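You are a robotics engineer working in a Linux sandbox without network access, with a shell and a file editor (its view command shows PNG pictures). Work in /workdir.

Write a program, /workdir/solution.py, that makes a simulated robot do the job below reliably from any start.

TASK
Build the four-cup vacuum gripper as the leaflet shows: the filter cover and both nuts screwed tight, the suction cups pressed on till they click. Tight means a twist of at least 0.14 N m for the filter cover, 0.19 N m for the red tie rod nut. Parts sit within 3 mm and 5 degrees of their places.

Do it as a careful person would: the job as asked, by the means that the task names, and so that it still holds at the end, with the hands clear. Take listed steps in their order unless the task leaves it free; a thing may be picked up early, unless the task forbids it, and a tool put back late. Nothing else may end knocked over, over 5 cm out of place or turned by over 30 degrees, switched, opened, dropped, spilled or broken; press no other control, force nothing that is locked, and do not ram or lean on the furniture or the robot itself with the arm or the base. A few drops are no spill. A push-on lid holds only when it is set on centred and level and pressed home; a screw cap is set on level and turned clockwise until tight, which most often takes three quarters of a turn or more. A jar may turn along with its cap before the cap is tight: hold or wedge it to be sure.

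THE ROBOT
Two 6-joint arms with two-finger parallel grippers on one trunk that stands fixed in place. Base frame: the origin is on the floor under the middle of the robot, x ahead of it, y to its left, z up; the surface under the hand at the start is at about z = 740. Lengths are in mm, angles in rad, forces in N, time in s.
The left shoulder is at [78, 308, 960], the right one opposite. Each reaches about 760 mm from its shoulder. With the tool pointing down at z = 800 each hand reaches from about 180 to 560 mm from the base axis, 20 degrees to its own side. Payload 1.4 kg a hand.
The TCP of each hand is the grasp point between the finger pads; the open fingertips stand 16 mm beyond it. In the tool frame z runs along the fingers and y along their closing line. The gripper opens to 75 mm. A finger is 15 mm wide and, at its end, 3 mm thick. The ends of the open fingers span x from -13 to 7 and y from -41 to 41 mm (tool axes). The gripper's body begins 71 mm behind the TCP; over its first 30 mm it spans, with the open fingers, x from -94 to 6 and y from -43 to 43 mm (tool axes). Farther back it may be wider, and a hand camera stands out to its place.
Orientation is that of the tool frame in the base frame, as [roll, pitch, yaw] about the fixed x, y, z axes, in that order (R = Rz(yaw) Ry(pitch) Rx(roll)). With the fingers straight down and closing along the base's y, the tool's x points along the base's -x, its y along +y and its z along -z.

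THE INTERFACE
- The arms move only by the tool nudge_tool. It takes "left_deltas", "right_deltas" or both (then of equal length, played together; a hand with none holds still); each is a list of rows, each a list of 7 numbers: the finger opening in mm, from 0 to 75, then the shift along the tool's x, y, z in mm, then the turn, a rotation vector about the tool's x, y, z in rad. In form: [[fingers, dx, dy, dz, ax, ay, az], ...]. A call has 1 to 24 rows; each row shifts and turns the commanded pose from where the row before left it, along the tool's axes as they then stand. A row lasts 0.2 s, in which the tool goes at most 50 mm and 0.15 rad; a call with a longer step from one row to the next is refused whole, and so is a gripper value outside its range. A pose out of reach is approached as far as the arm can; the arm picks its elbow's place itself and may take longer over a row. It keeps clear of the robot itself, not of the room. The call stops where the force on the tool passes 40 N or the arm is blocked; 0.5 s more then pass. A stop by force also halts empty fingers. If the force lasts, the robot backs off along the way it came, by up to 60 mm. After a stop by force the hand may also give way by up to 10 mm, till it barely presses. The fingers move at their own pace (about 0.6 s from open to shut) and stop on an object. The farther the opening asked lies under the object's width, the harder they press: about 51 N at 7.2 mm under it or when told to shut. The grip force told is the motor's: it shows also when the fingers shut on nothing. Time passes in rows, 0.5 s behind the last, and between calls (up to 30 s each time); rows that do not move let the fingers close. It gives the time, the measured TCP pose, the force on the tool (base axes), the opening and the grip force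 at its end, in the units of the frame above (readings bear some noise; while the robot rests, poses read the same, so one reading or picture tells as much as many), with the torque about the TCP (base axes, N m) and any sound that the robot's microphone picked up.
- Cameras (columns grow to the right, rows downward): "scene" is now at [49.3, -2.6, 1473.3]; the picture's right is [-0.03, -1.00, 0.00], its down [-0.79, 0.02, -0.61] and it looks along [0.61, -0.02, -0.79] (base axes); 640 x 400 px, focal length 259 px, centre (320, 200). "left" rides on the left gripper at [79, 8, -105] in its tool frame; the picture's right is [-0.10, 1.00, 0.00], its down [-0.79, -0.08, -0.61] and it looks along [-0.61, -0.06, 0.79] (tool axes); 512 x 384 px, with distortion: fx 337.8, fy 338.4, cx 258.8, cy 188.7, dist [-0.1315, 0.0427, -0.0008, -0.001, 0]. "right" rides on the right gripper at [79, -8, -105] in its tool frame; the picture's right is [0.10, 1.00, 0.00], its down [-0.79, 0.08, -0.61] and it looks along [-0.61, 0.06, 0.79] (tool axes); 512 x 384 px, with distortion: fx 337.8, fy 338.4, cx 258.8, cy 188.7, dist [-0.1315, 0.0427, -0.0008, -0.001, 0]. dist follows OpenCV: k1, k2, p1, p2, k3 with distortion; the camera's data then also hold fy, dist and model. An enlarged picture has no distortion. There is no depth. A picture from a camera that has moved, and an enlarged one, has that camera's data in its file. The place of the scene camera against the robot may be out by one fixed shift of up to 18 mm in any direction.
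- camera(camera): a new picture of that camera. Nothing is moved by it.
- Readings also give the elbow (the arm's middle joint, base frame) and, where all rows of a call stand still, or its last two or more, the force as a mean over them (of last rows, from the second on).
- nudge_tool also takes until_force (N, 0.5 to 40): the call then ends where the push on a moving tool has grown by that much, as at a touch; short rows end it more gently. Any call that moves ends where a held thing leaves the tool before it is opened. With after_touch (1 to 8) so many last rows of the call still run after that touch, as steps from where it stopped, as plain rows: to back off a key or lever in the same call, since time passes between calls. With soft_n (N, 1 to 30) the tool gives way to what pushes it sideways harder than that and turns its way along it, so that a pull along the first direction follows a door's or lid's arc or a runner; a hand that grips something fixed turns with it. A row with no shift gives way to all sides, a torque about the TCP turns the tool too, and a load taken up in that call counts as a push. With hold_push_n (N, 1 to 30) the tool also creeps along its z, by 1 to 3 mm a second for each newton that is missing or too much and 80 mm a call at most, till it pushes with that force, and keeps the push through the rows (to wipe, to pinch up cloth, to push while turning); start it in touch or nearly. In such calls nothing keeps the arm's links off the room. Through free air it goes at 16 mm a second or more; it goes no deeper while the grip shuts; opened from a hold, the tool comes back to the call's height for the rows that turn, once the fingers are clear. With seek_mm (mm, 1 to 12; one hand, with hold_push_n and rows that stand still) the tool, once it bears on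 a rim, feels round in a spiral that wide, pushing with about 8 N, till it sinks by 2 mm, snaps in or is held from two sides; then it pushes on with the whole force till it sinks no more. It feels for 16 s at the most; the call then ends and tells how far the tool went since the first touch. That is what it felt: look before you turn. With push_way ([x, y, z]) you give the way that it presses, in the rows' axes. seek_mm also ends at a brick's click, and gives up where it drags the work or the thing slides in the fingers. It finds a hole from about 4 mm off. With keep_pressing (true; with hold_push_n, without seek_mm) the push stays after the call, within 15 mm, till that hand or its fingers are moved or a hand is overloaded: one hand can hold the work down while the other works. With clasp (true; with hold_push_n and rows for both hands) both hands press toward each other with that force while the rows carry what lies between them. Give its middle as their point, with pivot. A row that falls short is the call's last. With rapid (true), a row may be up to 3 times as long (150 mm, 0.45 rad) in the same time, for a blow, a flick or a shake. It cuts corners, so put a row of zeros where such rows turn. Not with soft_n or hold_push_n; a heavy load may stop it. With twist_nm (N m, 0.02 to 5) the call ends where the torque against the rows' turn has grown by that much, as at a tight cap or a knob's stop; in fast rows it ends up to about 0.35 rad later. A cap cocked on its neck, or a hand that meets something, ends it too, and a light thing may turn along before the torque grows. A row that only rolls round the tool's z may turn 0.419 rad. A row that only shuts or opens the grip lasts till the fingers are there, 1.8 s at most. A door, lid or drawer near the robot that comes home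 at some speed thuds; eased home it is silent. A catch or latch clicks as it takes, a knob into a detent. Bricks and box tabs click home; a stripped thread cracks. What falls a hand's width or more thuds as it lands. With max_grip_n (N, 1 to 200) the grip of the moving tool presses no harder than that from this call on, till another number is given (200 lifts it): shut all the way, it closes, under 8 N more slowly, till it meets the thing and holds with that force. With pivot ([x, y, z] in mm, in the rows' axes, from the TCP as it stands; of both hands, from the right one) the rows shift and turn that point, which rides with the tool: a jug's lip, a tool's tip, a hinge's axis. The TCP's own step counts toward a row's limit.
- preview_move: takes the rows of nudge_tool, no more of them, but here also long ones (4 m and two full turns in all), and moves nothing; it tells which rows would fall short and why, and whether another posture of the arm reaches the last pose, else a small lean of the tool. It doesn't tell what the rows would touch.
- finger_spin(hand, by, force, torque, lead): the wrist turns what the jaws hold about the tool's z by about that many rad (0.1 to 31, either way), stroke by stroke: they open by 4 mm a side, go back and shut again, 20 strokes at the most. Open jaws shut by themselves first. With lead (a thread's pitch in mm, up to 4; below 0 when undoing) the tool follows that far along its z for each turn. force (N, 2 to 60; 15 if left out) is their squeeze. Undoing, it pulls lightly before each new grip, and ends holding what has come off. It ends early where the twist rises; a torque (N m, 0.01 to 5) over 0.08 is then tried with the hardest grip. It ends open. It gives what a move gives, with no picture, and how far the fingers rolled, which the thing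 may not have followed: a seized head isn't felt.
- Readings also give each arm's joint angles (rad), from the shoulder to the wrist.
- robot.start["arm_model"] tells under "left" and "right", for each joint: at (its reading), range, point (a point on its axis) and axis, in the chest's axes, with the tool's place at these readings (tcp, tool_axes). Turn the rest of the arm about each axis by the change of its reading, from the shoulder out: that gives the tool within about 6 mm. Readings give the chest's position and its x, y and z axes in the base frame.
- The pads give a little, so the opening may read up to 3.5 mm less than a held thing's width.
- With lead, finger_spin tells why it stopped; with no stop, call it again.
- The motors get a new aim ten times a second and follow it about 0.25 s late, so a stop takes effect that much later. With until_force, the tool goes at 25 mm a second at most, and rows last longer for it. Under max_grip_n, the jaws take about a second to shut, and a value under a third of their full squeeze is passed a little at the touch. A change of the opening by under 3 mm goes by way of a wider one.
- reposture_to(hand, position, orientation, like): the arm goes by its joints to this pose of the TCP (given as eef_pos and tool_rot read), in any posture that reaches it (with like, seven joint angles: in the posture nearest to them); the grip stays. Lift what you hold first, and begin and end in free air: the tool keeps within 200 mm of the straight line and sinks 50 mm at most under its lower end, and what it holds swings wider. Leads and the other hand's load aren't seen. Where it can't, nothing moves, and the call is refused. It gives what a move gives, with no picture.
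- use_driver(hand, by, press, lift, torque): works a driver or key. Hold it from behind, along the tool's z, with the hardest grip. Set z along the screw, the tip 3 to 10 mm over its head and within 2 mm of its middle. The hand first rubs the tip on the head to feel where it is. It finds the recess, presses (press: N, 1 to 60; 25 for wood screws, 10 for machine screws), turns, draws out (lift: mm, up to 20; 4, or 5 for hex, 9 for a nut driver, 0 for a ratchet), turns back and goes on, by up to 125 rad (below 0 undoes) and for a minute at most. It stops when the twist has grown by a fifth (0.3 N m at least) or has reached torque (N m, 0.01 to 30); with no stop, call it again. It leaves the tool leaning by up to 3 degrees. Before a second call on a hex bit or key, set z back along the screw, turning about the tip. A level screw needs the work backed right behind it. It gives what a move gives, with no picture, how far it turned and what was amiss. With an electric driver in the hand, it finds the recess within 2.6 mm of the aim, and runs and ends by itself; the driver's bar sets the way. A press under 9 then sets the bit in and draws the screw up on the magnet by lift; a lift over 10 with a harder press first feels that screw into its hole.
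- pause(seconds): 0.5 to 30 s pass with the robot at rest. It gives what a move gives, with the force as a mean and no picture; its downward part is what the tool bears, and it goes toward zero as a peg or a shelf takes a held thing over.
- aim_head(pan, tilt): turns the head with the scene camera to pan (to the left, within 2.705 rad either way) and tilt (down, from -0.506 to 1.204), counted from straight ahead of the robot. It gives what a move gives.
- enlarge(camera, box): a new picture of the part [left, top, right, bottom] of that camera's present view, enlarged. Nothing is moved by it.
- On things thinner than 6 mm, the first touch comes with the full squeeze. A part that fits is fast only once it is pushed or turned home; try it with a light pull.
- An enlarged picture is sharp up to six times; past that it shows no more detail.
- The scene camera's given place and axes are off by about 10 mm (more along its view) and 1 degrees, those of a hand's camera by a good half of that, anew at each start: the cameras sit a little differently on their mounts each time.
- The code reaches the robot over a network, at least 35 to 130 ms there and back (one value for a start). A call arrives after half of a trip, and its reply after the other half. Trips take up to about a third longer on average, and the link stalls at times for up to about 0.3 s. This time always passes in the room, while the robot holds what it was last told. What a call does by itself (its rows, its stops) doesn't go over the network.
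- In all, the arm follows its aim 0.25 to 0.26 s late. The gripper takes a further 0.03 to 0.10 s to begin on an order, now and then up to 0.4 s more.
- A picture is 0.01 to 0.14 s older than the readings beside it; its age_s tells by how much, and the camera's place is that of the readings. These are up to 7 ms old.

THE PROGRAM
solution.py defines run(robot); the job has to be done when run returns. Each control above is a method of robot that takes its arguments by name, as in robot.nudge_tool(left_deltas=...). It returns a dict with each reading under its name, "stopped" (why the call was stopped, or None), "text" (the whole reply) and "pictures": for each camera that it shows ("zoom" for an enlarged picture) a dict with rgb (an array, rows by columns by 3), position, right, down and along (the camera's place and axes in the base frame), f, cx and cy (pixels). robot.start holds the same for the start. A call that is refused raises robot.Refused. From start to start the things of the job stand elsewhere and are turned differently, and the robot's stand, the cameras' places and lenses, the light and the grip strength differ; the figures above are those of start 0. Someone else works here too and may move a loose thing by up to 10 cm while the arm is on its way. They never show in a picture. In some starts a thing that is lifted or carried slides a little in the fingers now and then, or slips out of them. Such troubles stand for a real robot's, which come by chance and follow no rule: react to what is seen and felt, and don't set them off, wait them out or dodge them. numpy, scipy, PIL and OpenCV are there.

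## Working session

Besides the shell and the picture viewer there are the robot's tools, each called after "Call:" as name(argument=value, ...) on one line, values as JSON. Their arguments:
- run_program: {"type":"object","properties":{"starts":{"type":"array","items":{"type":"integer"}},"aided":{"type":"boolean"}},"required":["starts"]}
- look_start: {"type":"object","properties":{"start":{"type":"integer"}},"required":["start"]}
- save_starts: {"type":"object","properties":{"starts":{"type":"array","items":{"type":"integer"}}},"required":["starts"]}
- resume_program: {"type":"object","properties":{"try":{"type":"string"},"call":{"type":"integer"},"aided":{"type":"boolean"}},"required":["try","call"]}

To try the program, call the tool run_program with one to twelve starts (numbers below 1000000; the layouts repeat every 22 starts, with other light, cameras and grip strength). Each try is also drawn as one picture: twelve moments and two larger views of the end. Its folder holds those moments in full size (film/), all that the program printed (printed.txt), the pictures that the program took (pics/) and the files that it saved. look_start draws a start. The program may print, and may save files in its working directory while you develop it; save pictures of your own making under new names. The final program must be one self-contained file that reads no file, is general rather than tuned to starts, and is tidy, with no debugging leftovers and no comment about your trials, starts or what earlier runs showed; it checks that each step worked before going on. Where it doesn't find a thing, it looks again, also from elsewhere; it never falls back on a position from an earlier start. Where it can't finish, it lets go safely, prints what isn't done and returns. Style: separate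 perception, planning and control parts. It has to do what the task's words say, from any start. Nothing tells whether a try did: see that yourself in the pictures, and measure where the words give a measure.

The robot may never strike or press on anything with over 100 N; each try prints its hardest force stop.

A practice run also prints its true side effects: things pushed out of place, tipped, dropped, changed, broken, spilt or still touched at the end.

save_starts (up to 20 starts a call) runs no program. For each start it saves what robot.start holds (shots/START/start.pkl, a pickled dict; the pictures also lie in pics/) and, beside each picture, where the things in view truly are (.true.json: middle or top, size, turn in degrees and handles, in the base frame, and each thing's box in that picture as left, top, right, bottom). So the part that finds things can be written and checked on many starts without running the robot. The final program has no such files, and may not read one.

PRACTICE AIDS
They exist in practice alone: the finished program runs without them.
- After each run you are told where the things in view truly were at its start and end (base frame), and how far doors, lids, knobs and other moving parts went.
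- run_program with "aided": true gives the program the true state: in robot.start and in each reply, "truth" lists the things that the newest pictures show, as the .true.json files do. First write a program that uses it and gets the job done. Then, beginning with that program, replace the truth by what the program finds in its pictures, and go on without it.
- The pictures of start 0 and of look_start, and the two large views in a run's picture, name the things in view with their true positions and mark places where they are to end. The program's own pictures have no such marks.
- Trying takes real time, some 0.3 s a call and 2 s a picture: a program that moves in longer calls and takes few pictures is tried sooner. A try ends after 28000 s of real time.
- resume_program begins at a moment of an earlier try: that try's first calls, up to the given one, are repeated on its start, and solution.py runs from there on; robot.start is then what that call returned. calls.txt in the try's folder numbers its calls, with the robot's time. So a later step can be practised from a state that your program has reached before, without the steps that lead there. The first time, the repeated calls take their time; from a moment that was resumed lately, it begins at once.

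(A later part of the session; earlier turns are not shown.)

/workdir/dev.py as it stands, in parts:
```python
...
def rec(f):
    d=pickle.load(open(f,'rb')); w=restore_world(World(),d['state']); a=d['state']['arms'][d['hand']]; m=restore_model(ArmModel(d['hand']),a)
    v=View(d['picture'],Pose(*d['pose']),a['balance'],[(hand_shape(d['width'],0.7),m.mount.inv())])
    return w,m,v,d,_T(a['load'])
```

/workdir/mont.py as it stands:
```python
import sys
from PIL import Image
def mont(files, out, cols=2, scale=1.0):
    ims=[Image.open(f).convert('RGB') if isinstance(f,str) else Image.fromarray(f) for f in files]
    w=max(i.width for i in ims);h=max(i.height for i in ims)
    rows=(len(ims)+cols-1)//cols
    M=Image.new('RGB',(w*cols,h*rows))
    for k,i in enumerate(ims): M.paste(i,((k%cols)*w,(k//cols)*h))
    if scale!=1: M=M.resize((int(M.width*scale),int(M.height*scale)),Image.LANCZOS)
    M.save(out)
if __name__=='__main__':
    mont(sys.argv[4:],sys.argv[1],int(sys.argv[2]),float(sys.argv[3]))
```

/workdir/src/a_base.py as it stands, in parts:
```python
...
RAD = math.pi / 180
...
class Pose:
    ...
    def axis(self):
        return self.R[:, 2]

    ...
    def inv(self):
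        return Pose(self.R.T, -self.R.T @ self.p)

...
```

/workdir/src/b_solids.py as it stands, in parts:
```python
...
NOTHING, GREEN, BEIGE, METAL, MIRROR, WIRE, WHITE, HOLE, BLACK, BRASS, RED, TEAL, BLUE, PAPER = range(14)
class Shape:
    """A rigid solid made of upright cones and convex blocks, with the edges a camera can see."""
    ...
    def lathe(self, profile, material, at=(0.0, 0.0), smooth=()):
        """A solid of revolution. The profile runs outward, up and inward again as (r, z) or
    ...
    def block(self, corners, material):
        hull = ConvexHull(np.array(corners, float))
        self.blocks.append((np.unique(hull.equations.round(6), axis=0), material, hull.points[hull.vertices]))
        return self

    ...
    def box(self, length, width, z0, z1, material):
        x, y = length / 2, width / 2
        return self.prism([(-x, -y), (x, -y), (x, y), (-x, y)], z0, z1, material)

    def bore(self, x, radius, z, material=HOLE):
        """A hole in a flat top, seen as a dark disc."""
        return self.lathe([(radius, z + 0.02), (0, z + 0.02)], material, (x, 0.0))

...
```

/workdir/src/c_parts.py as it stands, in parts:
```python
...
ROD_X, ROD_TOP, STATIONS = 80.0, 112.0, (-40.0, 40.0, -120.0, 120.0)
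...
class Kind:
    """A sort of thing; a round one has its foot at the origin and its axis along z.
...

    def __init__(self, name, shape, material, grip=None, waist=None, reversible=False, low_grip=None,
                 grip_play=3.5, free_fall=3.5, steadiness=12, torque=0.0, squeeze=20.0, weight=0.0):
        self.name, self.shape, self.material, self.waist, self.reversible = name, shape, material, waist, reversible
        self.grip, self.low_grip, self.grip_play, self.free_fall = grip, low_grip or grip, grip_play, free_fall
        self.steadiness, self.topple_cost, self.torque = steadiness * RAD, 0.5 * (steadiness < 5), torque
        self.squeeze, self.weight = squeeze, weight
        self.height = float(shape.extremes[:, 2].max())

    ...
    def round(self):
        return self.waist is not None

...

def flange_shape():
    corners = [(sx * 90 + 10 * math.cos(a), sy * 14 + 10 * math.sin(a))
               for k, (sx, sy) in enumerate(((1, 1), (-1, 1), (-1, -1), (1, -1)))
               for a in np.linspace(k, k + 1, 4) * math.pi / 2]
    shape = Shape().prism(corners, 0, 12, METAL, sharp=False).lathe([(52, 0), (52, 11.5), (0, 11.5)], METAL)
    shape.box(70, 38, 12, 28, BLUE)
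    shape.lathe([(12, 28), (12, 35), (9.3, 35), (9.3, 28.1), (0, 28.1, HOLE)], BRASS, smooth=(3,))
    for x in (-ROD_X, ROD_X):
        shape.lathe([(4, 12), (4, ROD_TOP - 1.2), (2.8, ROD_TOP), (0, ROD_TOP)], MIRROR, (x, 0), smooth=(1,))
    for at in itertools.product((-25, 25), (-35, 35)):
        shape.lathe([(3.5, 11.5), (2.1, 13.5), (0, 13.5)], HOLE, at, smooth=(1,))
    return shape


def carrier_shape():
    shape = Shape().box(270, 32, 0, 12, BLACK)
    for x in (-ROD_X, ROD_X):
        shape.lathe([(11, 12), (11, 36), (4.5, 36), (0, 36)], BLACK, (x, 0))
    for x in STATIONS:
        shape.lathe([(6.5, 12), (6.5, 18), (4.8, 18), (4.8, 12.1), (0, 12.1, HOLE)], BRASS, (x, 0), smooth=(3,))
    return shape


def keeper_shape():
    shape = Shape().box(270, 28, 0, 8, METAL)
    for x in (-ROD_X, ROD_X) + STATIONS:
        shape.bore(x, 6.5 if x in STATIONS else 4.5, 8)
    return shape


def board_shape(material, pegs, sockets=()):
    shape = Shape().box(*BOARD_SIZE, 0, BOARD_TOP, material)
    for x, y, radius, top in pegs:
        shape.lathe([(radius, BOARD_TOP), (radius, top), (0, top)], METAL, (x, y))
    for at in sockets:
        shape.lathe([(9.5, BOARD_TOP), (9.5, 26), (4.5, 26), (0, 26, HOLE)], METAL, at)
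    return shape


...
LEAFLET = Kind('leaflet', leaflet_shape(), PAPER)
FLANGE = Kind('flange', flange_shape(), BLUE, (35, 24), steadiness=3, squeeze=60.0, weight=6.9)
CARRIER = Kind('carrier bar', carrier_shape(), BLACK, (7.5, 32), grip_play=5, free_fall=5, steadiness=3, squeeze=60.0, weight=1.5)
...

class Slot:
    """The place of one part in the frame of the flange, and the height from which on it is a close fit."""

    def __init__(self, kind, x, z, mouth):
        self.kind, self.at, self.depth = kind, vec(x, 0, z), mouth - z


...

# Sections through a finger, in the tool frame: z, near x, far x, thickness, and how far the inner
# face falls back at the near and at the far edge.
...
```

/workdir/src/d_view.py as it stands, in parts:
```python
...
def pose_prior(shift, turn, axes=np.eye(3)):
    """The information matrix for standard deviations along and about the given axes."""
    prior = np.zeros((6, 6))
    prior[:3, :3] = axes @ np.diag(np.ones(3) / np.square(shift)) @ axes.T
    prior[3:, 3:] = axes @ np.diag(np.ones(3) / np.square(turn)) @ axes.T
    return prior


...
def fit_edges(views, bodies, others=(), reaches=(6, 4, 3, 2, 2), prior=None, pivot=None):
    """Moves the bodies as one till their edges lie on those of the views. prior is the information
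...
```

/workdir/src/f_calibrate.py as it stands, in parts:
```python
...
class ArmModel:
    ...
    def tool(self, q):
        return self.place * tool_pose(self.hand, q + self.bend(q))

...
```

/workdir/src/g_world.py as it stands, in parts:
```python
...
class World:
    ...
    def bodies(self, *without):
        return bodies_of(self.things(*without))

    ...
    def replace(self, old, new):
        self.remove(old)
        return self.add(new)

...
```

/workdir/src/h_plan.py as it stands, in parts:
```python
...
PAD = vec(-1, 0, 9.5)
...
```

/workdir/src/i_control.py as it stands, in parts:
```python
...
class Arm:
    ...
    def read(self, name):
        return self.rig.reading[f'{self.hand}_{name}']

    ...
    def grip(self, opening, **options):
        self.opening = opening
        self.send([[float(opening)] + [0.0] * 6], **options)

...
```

View /workdir/tmp/a.png

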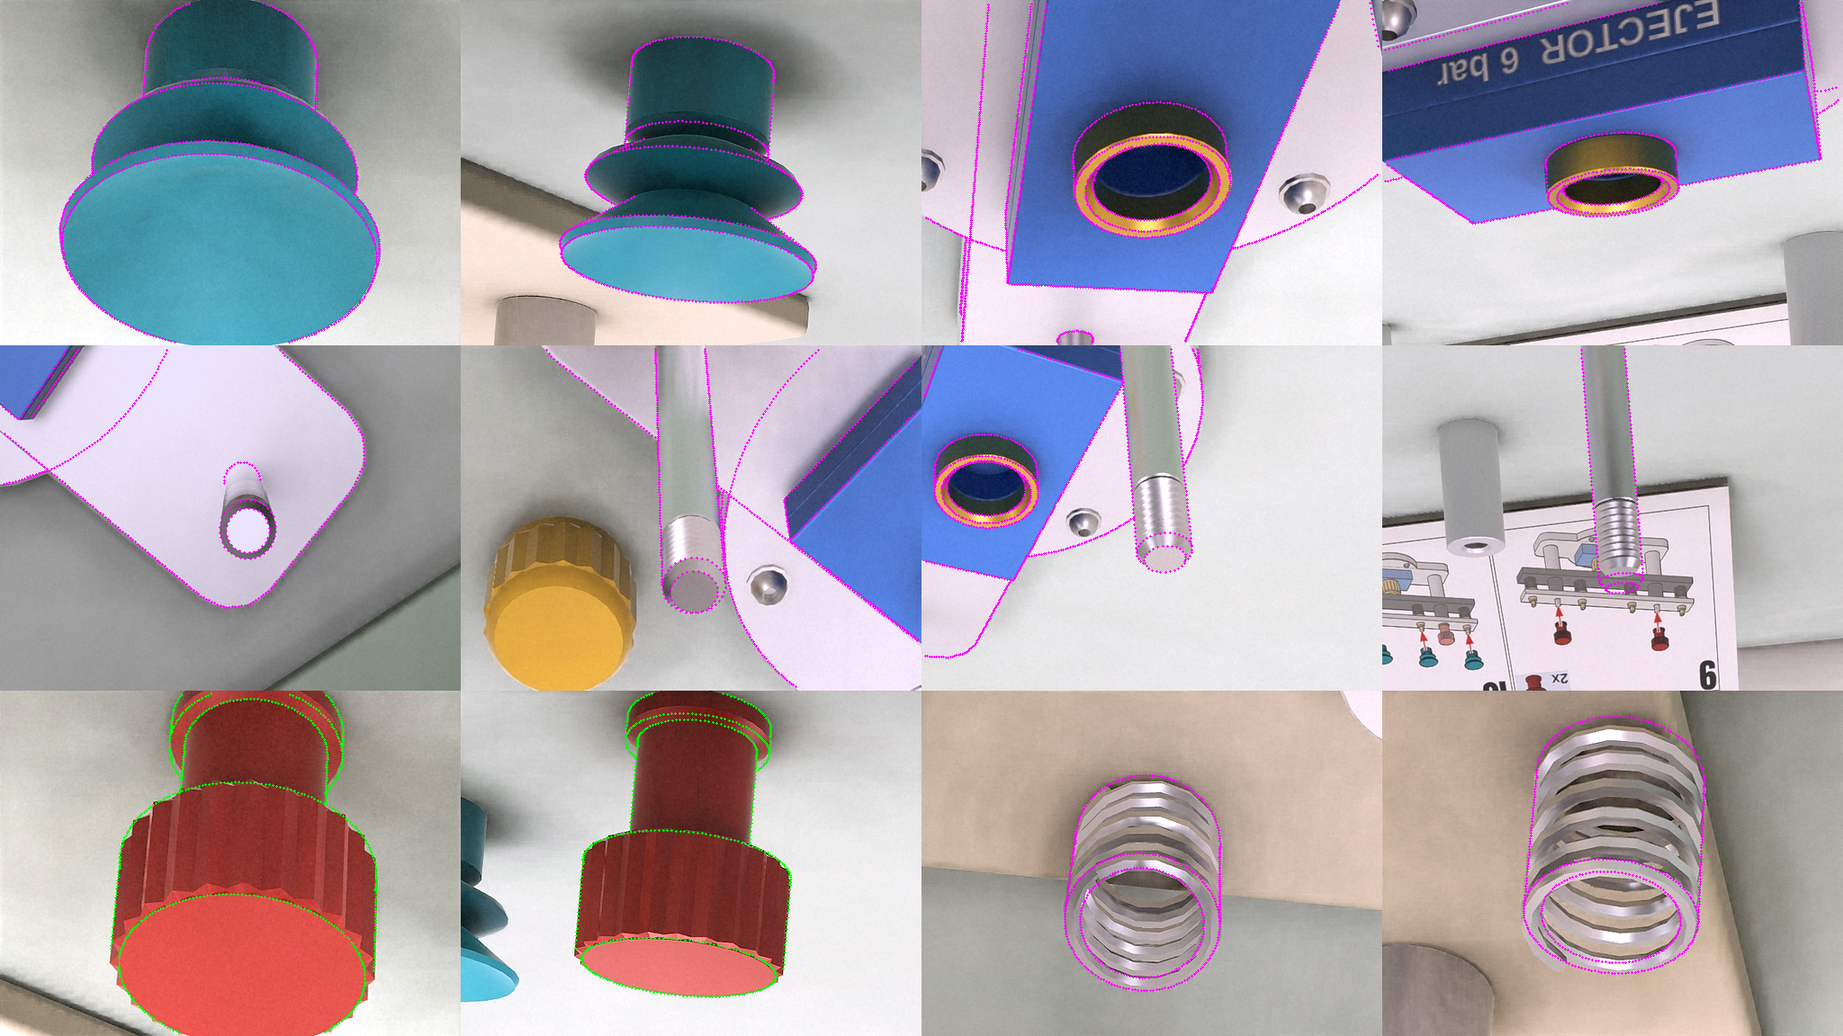

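```bash
cd /workdir && grep "TRUE" runs/016_start7/log.txt | tail -1 | cut -c1-200; python3 - <<'E'
s=open('src/c_parts.py').read()
a=s.index('def flange_shape'); b=s.index('def board_shape')
s=s[:a]+'''def flange_shape():
    plate = [(88 + 12 * math.cos(a), 13 + 12 * math.sin(a)) for a in np.linspace(0, 90, 5) * RAD]
    quarter = plate + [(52 * math.cos(a), 52 * math.sin(a)) for a in np.linspace(28.7, 90, 9) * RAD]
    half = quarter + [(-x, y) for x, y in quarter[-2::-1]]
    rim = half + [(-x, -y) for x, y in half]
    shape = Shape().block([(sx * x, sy * y, z) for x, y in plate for sx in (1, -1) for sy in (1, -1) for z in (0, 12)], METAL)
    shape.lathe([(52, 0), (52, 12), (0, 12)], METAL, smooth=(0, 1)).box(72, 38, 12, 28, BLUE)
    shape.lines += [((*a, z), (*b, z)) for a, b in zip(rim, rim[1:] + rim[:1]) for z in (0, 12)]
    shape.lathe([(11.8, 28), (11.8, 34), (10.2, 34), (9, 32.7), (9, 28.1, HOLE), (0, 28.1, HOLE)], BRASS, smooth=(2, 4))
    for x in (-ROD_X, ROD_X):
        shape.lathe([(4, 12), (4, 101), (4.3, 101), (4.3, 110.5), (3, ROD_TOP), (0, ROD_TOP)], MIRROR, (x, 0), smooth=(1, 2, 3))
    for at in itertools.product((-25, 25), (-35, 35)):
        shape.lathe([(3.5, 12), (2.1, 14), (0, 14)], HOLE, at, smooth=(1,))
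    return shape


def carrier_shape():
    shape = Shape().box(270, 32, 0, 10, BLACK)
    for x in (-ROD_X, ROD_X):
        shape.lathe([(11, 10), (11, 36), (4.6, 36), (0, 36)], BLACK, (x, 0))
    for x in STATIONS:
        shape.lathe([(6.45, 10), (6.45, 17.5), (5.6, 17.5), (4.35, 16.1), (0, 16, HOLE)], BRASS, (x, 0), smooth=(2,))
    return shape


def keeper_shape():
    shape = Shape().box(270, 28, 0, 8, METAL)
    for x in (-ROD_X, ROD_X) + STATIONS:
        shape.bore(x, 6.8 if x in STATIONS else 4.7, 8)
    return shape


'''+s[b:]
a=s.index("FLANGE = Kind("); b=s.index("class Slot")
s=s[:a]+'''FLANGE = Kind('flange', flange_shape(), BLUE, (35, 23.6), steadiness=3, squeeze=60.0, weight=6.9)
CARRIER = Kind('carrier bar', carrier_shape(), BLACK, (7, 32), grip_play=4, free_fall=5, steadiness=3, squeeze=60.0, weight=1.3)
KEEPER = Kind('keeper bar', keeper_shape(), METAL, (7, 28), grip_play=4, free_fall=5, steadiness=3, squeeze=60.0, weight=0.8)
FILTER = Kind('filter element', Shape().lathe(
    [(0, 0, HOLE), (4, 0, HOLE), (7.7, 0), (7.7, 2), (8.35, 2), (8.35, 24), (7.7, 24), (7.7, 26), (4, 26), (0, 26, HOLE)],
    WHITE, smooth=(3, 4, 5, 6)), WHITE, (22, 16.2), (13, 8.2, 90), reversible=True)
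COVER = Kind('filter cover', Shape().lathe(
    [(0, 0), (12.4, 0, HOLE), (15.5, 0), (15.5, 3), (15.9, 3), (15.9, 18.5), (15.5, 18.5), (15.3, 21), (13.5, 23.5), (0, 23.5)],
    BRASS, smooth=(3, 4, 5, 6, 7)), BRASS, (15, 31.5), (11, 15.8, 90), torque=0.3)
SPACER = Kind('spacer', Shape().lathe(
    [(0, 0), (4.5, 0, HOLE), (10.9, 0), (10.9, 44, MIRROR), (5.75, 44), (4.5, 42.9), (0, 42.9, HOLE)],
    METAL), METAL, (36, 21.6), (22, 10.9, 90), reversible=True, free_fall=20, steadiness=6)
SPRING = Kind('spring', Shape().lathe(
    [(6.95, 1), (8.7, 1), (8.7, 19), (6.95, 19), (6.95, 1)], WIRE, smooth=(0, 4)), WIRE, (13, 17.4), (10, 8.7, 90), reversible=True)
PLUNGER = Kind('plunger', Shape().lathe(
    [(0, 0), (4, 0, MIRROR), (4, 32.2, MIRROR), (10, 32.2), (10, 37.3), (6, 37.3), (6, 50.9), (4.65, 52.4),
     (3.5, 52.4), (3.5, 59.2), (2.3, 60.5), (0, 60.5)], BRASS), BRASS, (47.5, 12), (34.5, 10.2, 85), side_grip=(34.7, 20), steadiness=3)
NUT = Kind('nut', Shape().lathe(
    [(0, 0), (4.3, 0, HOLE), (9, 0), (9, 3), (7.5, 3), (7.5, 18.7), (12.8, 18.7), (12.8, 30.2), (12, 31), (0, 31)],
    RED, smooth=(7,)), RED, (25, 25.2), (19, 12.7, 85), torque=0.35)
CUP = Kind('suction cup', Shape().lathe(
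    [(0, 0), (3.7, 0, HOLE), (9, 0), (9, 10.2), (8, 11.2), (13.5, 15), (8.1, 18), (16, 23.9), (15.7, 25), (0, 23)],
    TEAL, smooth=(4, 6)), TEAL, (21, 32), (15, 12.9, 72), low_grip=(13.5, 27))


'''+s[b:]
s=s.replace("low_grip=None,\n                 grip_play","low_grip=None, side_grip=None,\n                 grip_play")
s=s.replace("self.grip, self.low_grip, self.grip_play, self.free_fall = grip, low_grip or grip, grip_play, free_fall","self.grip, self.low_grip, self.side_grip = grip, low_grip or grip, side_grip or grip\n        self.grip_play, self.free_fall = grip_play, free_fall")
a=s.index("STEPS = "); b=s.index("# Sections through")
s=s[:a]+'''STEPS = [[Slot(FILTER, 0, 20, 34)],
         [Slot(COVER, 0, 28, 34)],
         [Slot(SPACER, x, 12, ROD_TOP) for x in (-ROD_X, ROD_X)],
         [Slot(CARRIER, 0, 56, ROD_TOP)],
         [Slot(SPRING, x, 66, 73.5) for x in STATIONS],
         [Slot(PLUNGER, x, 53.3, 73.5) for x in STATIONS],
         [Slot(KEEPER, 0, 92, ROD_TOP)],
         [Slot(NUT, x, 100, ROD_TOP) for x in (-ROD_X, ROD_X)],
         [Slot(CUP, x, 105.7, 113.8) for x in STATIONS]]

'''+s[b:]
open('src/c_parts.py','w').write(s)
E
cat > tmp/inhand.py <<'E'
from dev import *
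import re
for fn in sorted(glob.glob(sys.argv[1]+'/v*_load.pkl')):
    w,m,v,d,load=rec(fn); tool=m.tool(d['q']); held=load.at(tool*load.pose)
    out=[]
    for pr in ((.8,.4,1.2),(5,5,5)):
        f=fit_edges([v],[held.body],w.bodies(),(24,16,12,8,6,4,3,2,2),pose_prior(pr,(.05,.05,.01),tool.R),tool(PAD))
        P=tool.inv()*f.motion*held.pose; out.append(f"{P((0,0,load.kind.grip[0]))} tilt{np.round(P.axis[:2]/RAD,1)} s{f.support:.2f}")
    print(fn[-14:-9],load.kind.name[-7:],*out)
E
./py tmp/inhand.py runs/016_start7 | awk 'NR%2==0'
```

```text
[526 877s] TRUE [('plunger', [374.0, 156.0, 823.0], -45.0, 0, [793.0, 854.0]), (' flange', [362.0, 118.0, 796.0], -109.0, 0, [740.0, 852.0])]
v0097 element [-1.05 -0.11  9.32] tilt[0.3 0.4] s0.95 [-1.06 -0.11  9.34] tilt[0.3 0.4] s0.95
v0132 r cover [-2.19 -0.08 11.27] tilt[-23.3  -0.1] s0.92 [-2.21 -0.08 11.31] tilt[-23.2  -0.1] s0.92
v0154 r cover [-2.7   0.11  8.98] tilt[-0.5  0.1] s0.67 [-3.32  0.03  9.67] tilt[0.1 0.2] s0.89
v0262 spacer [-1.58 -0.16 10.11] tilt[-0.5 -0.2] s0.71 [-1.64 -0.17 10.2 ] tilt[-0.5 -0.2] s0.71
v0290 spacer [-1.15  0.09  7.82] tilt[6.6 0.1] s0.73 [-1.22  0.07  7.93] tilt[6.6 0.1] s0.73
v0311 ier bar [ 0.74  0.06 10.88] tilt[-5.8  0.1] s0.90 [ 0.85  0.09 10.67] tilt[-5.9  0.1] s0.90
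v0336 spring [-0.62  0.43  6.36] tilt[-3.6  0.3] s0.55 [-4.17  0.03 10.69] tilt[-0.4 -1.4] s0.54
v0386 spring [-2.25 -0.36  7.03] tilt[ 2.8 -1.4] s0.60 [-3.16 -0.36  8.24] tilt[ 2.2 -1.4] s0.62
v0422 spring [-0.91 -0.12  6.14] tilt[ 8. -1.] s0.67 [0.13 0.04 4.88] tilt[ 7.1 -0.4] s0.70
v0476 spring [-1.23  0.18  6.59] tilt[15.2 -0.4] s0.69 [0.78 0.15 4.23] tilt[17.8 -0.3] s0.75
v0501 plunger [ 1.25 -0.52 -8.78] tilt[12.4 -1.9] s0.84 [ 1.47 -0.48 -9.07] tilt[12.5 -1.9] s0.84
v0536 plunger [-5.64 -0.75 -8.1 ] tilt[-11.7  -3.3] s0.75 [-5.51 -0.75 -8.27] tilt[-11.6  -3.3] s0.75
```

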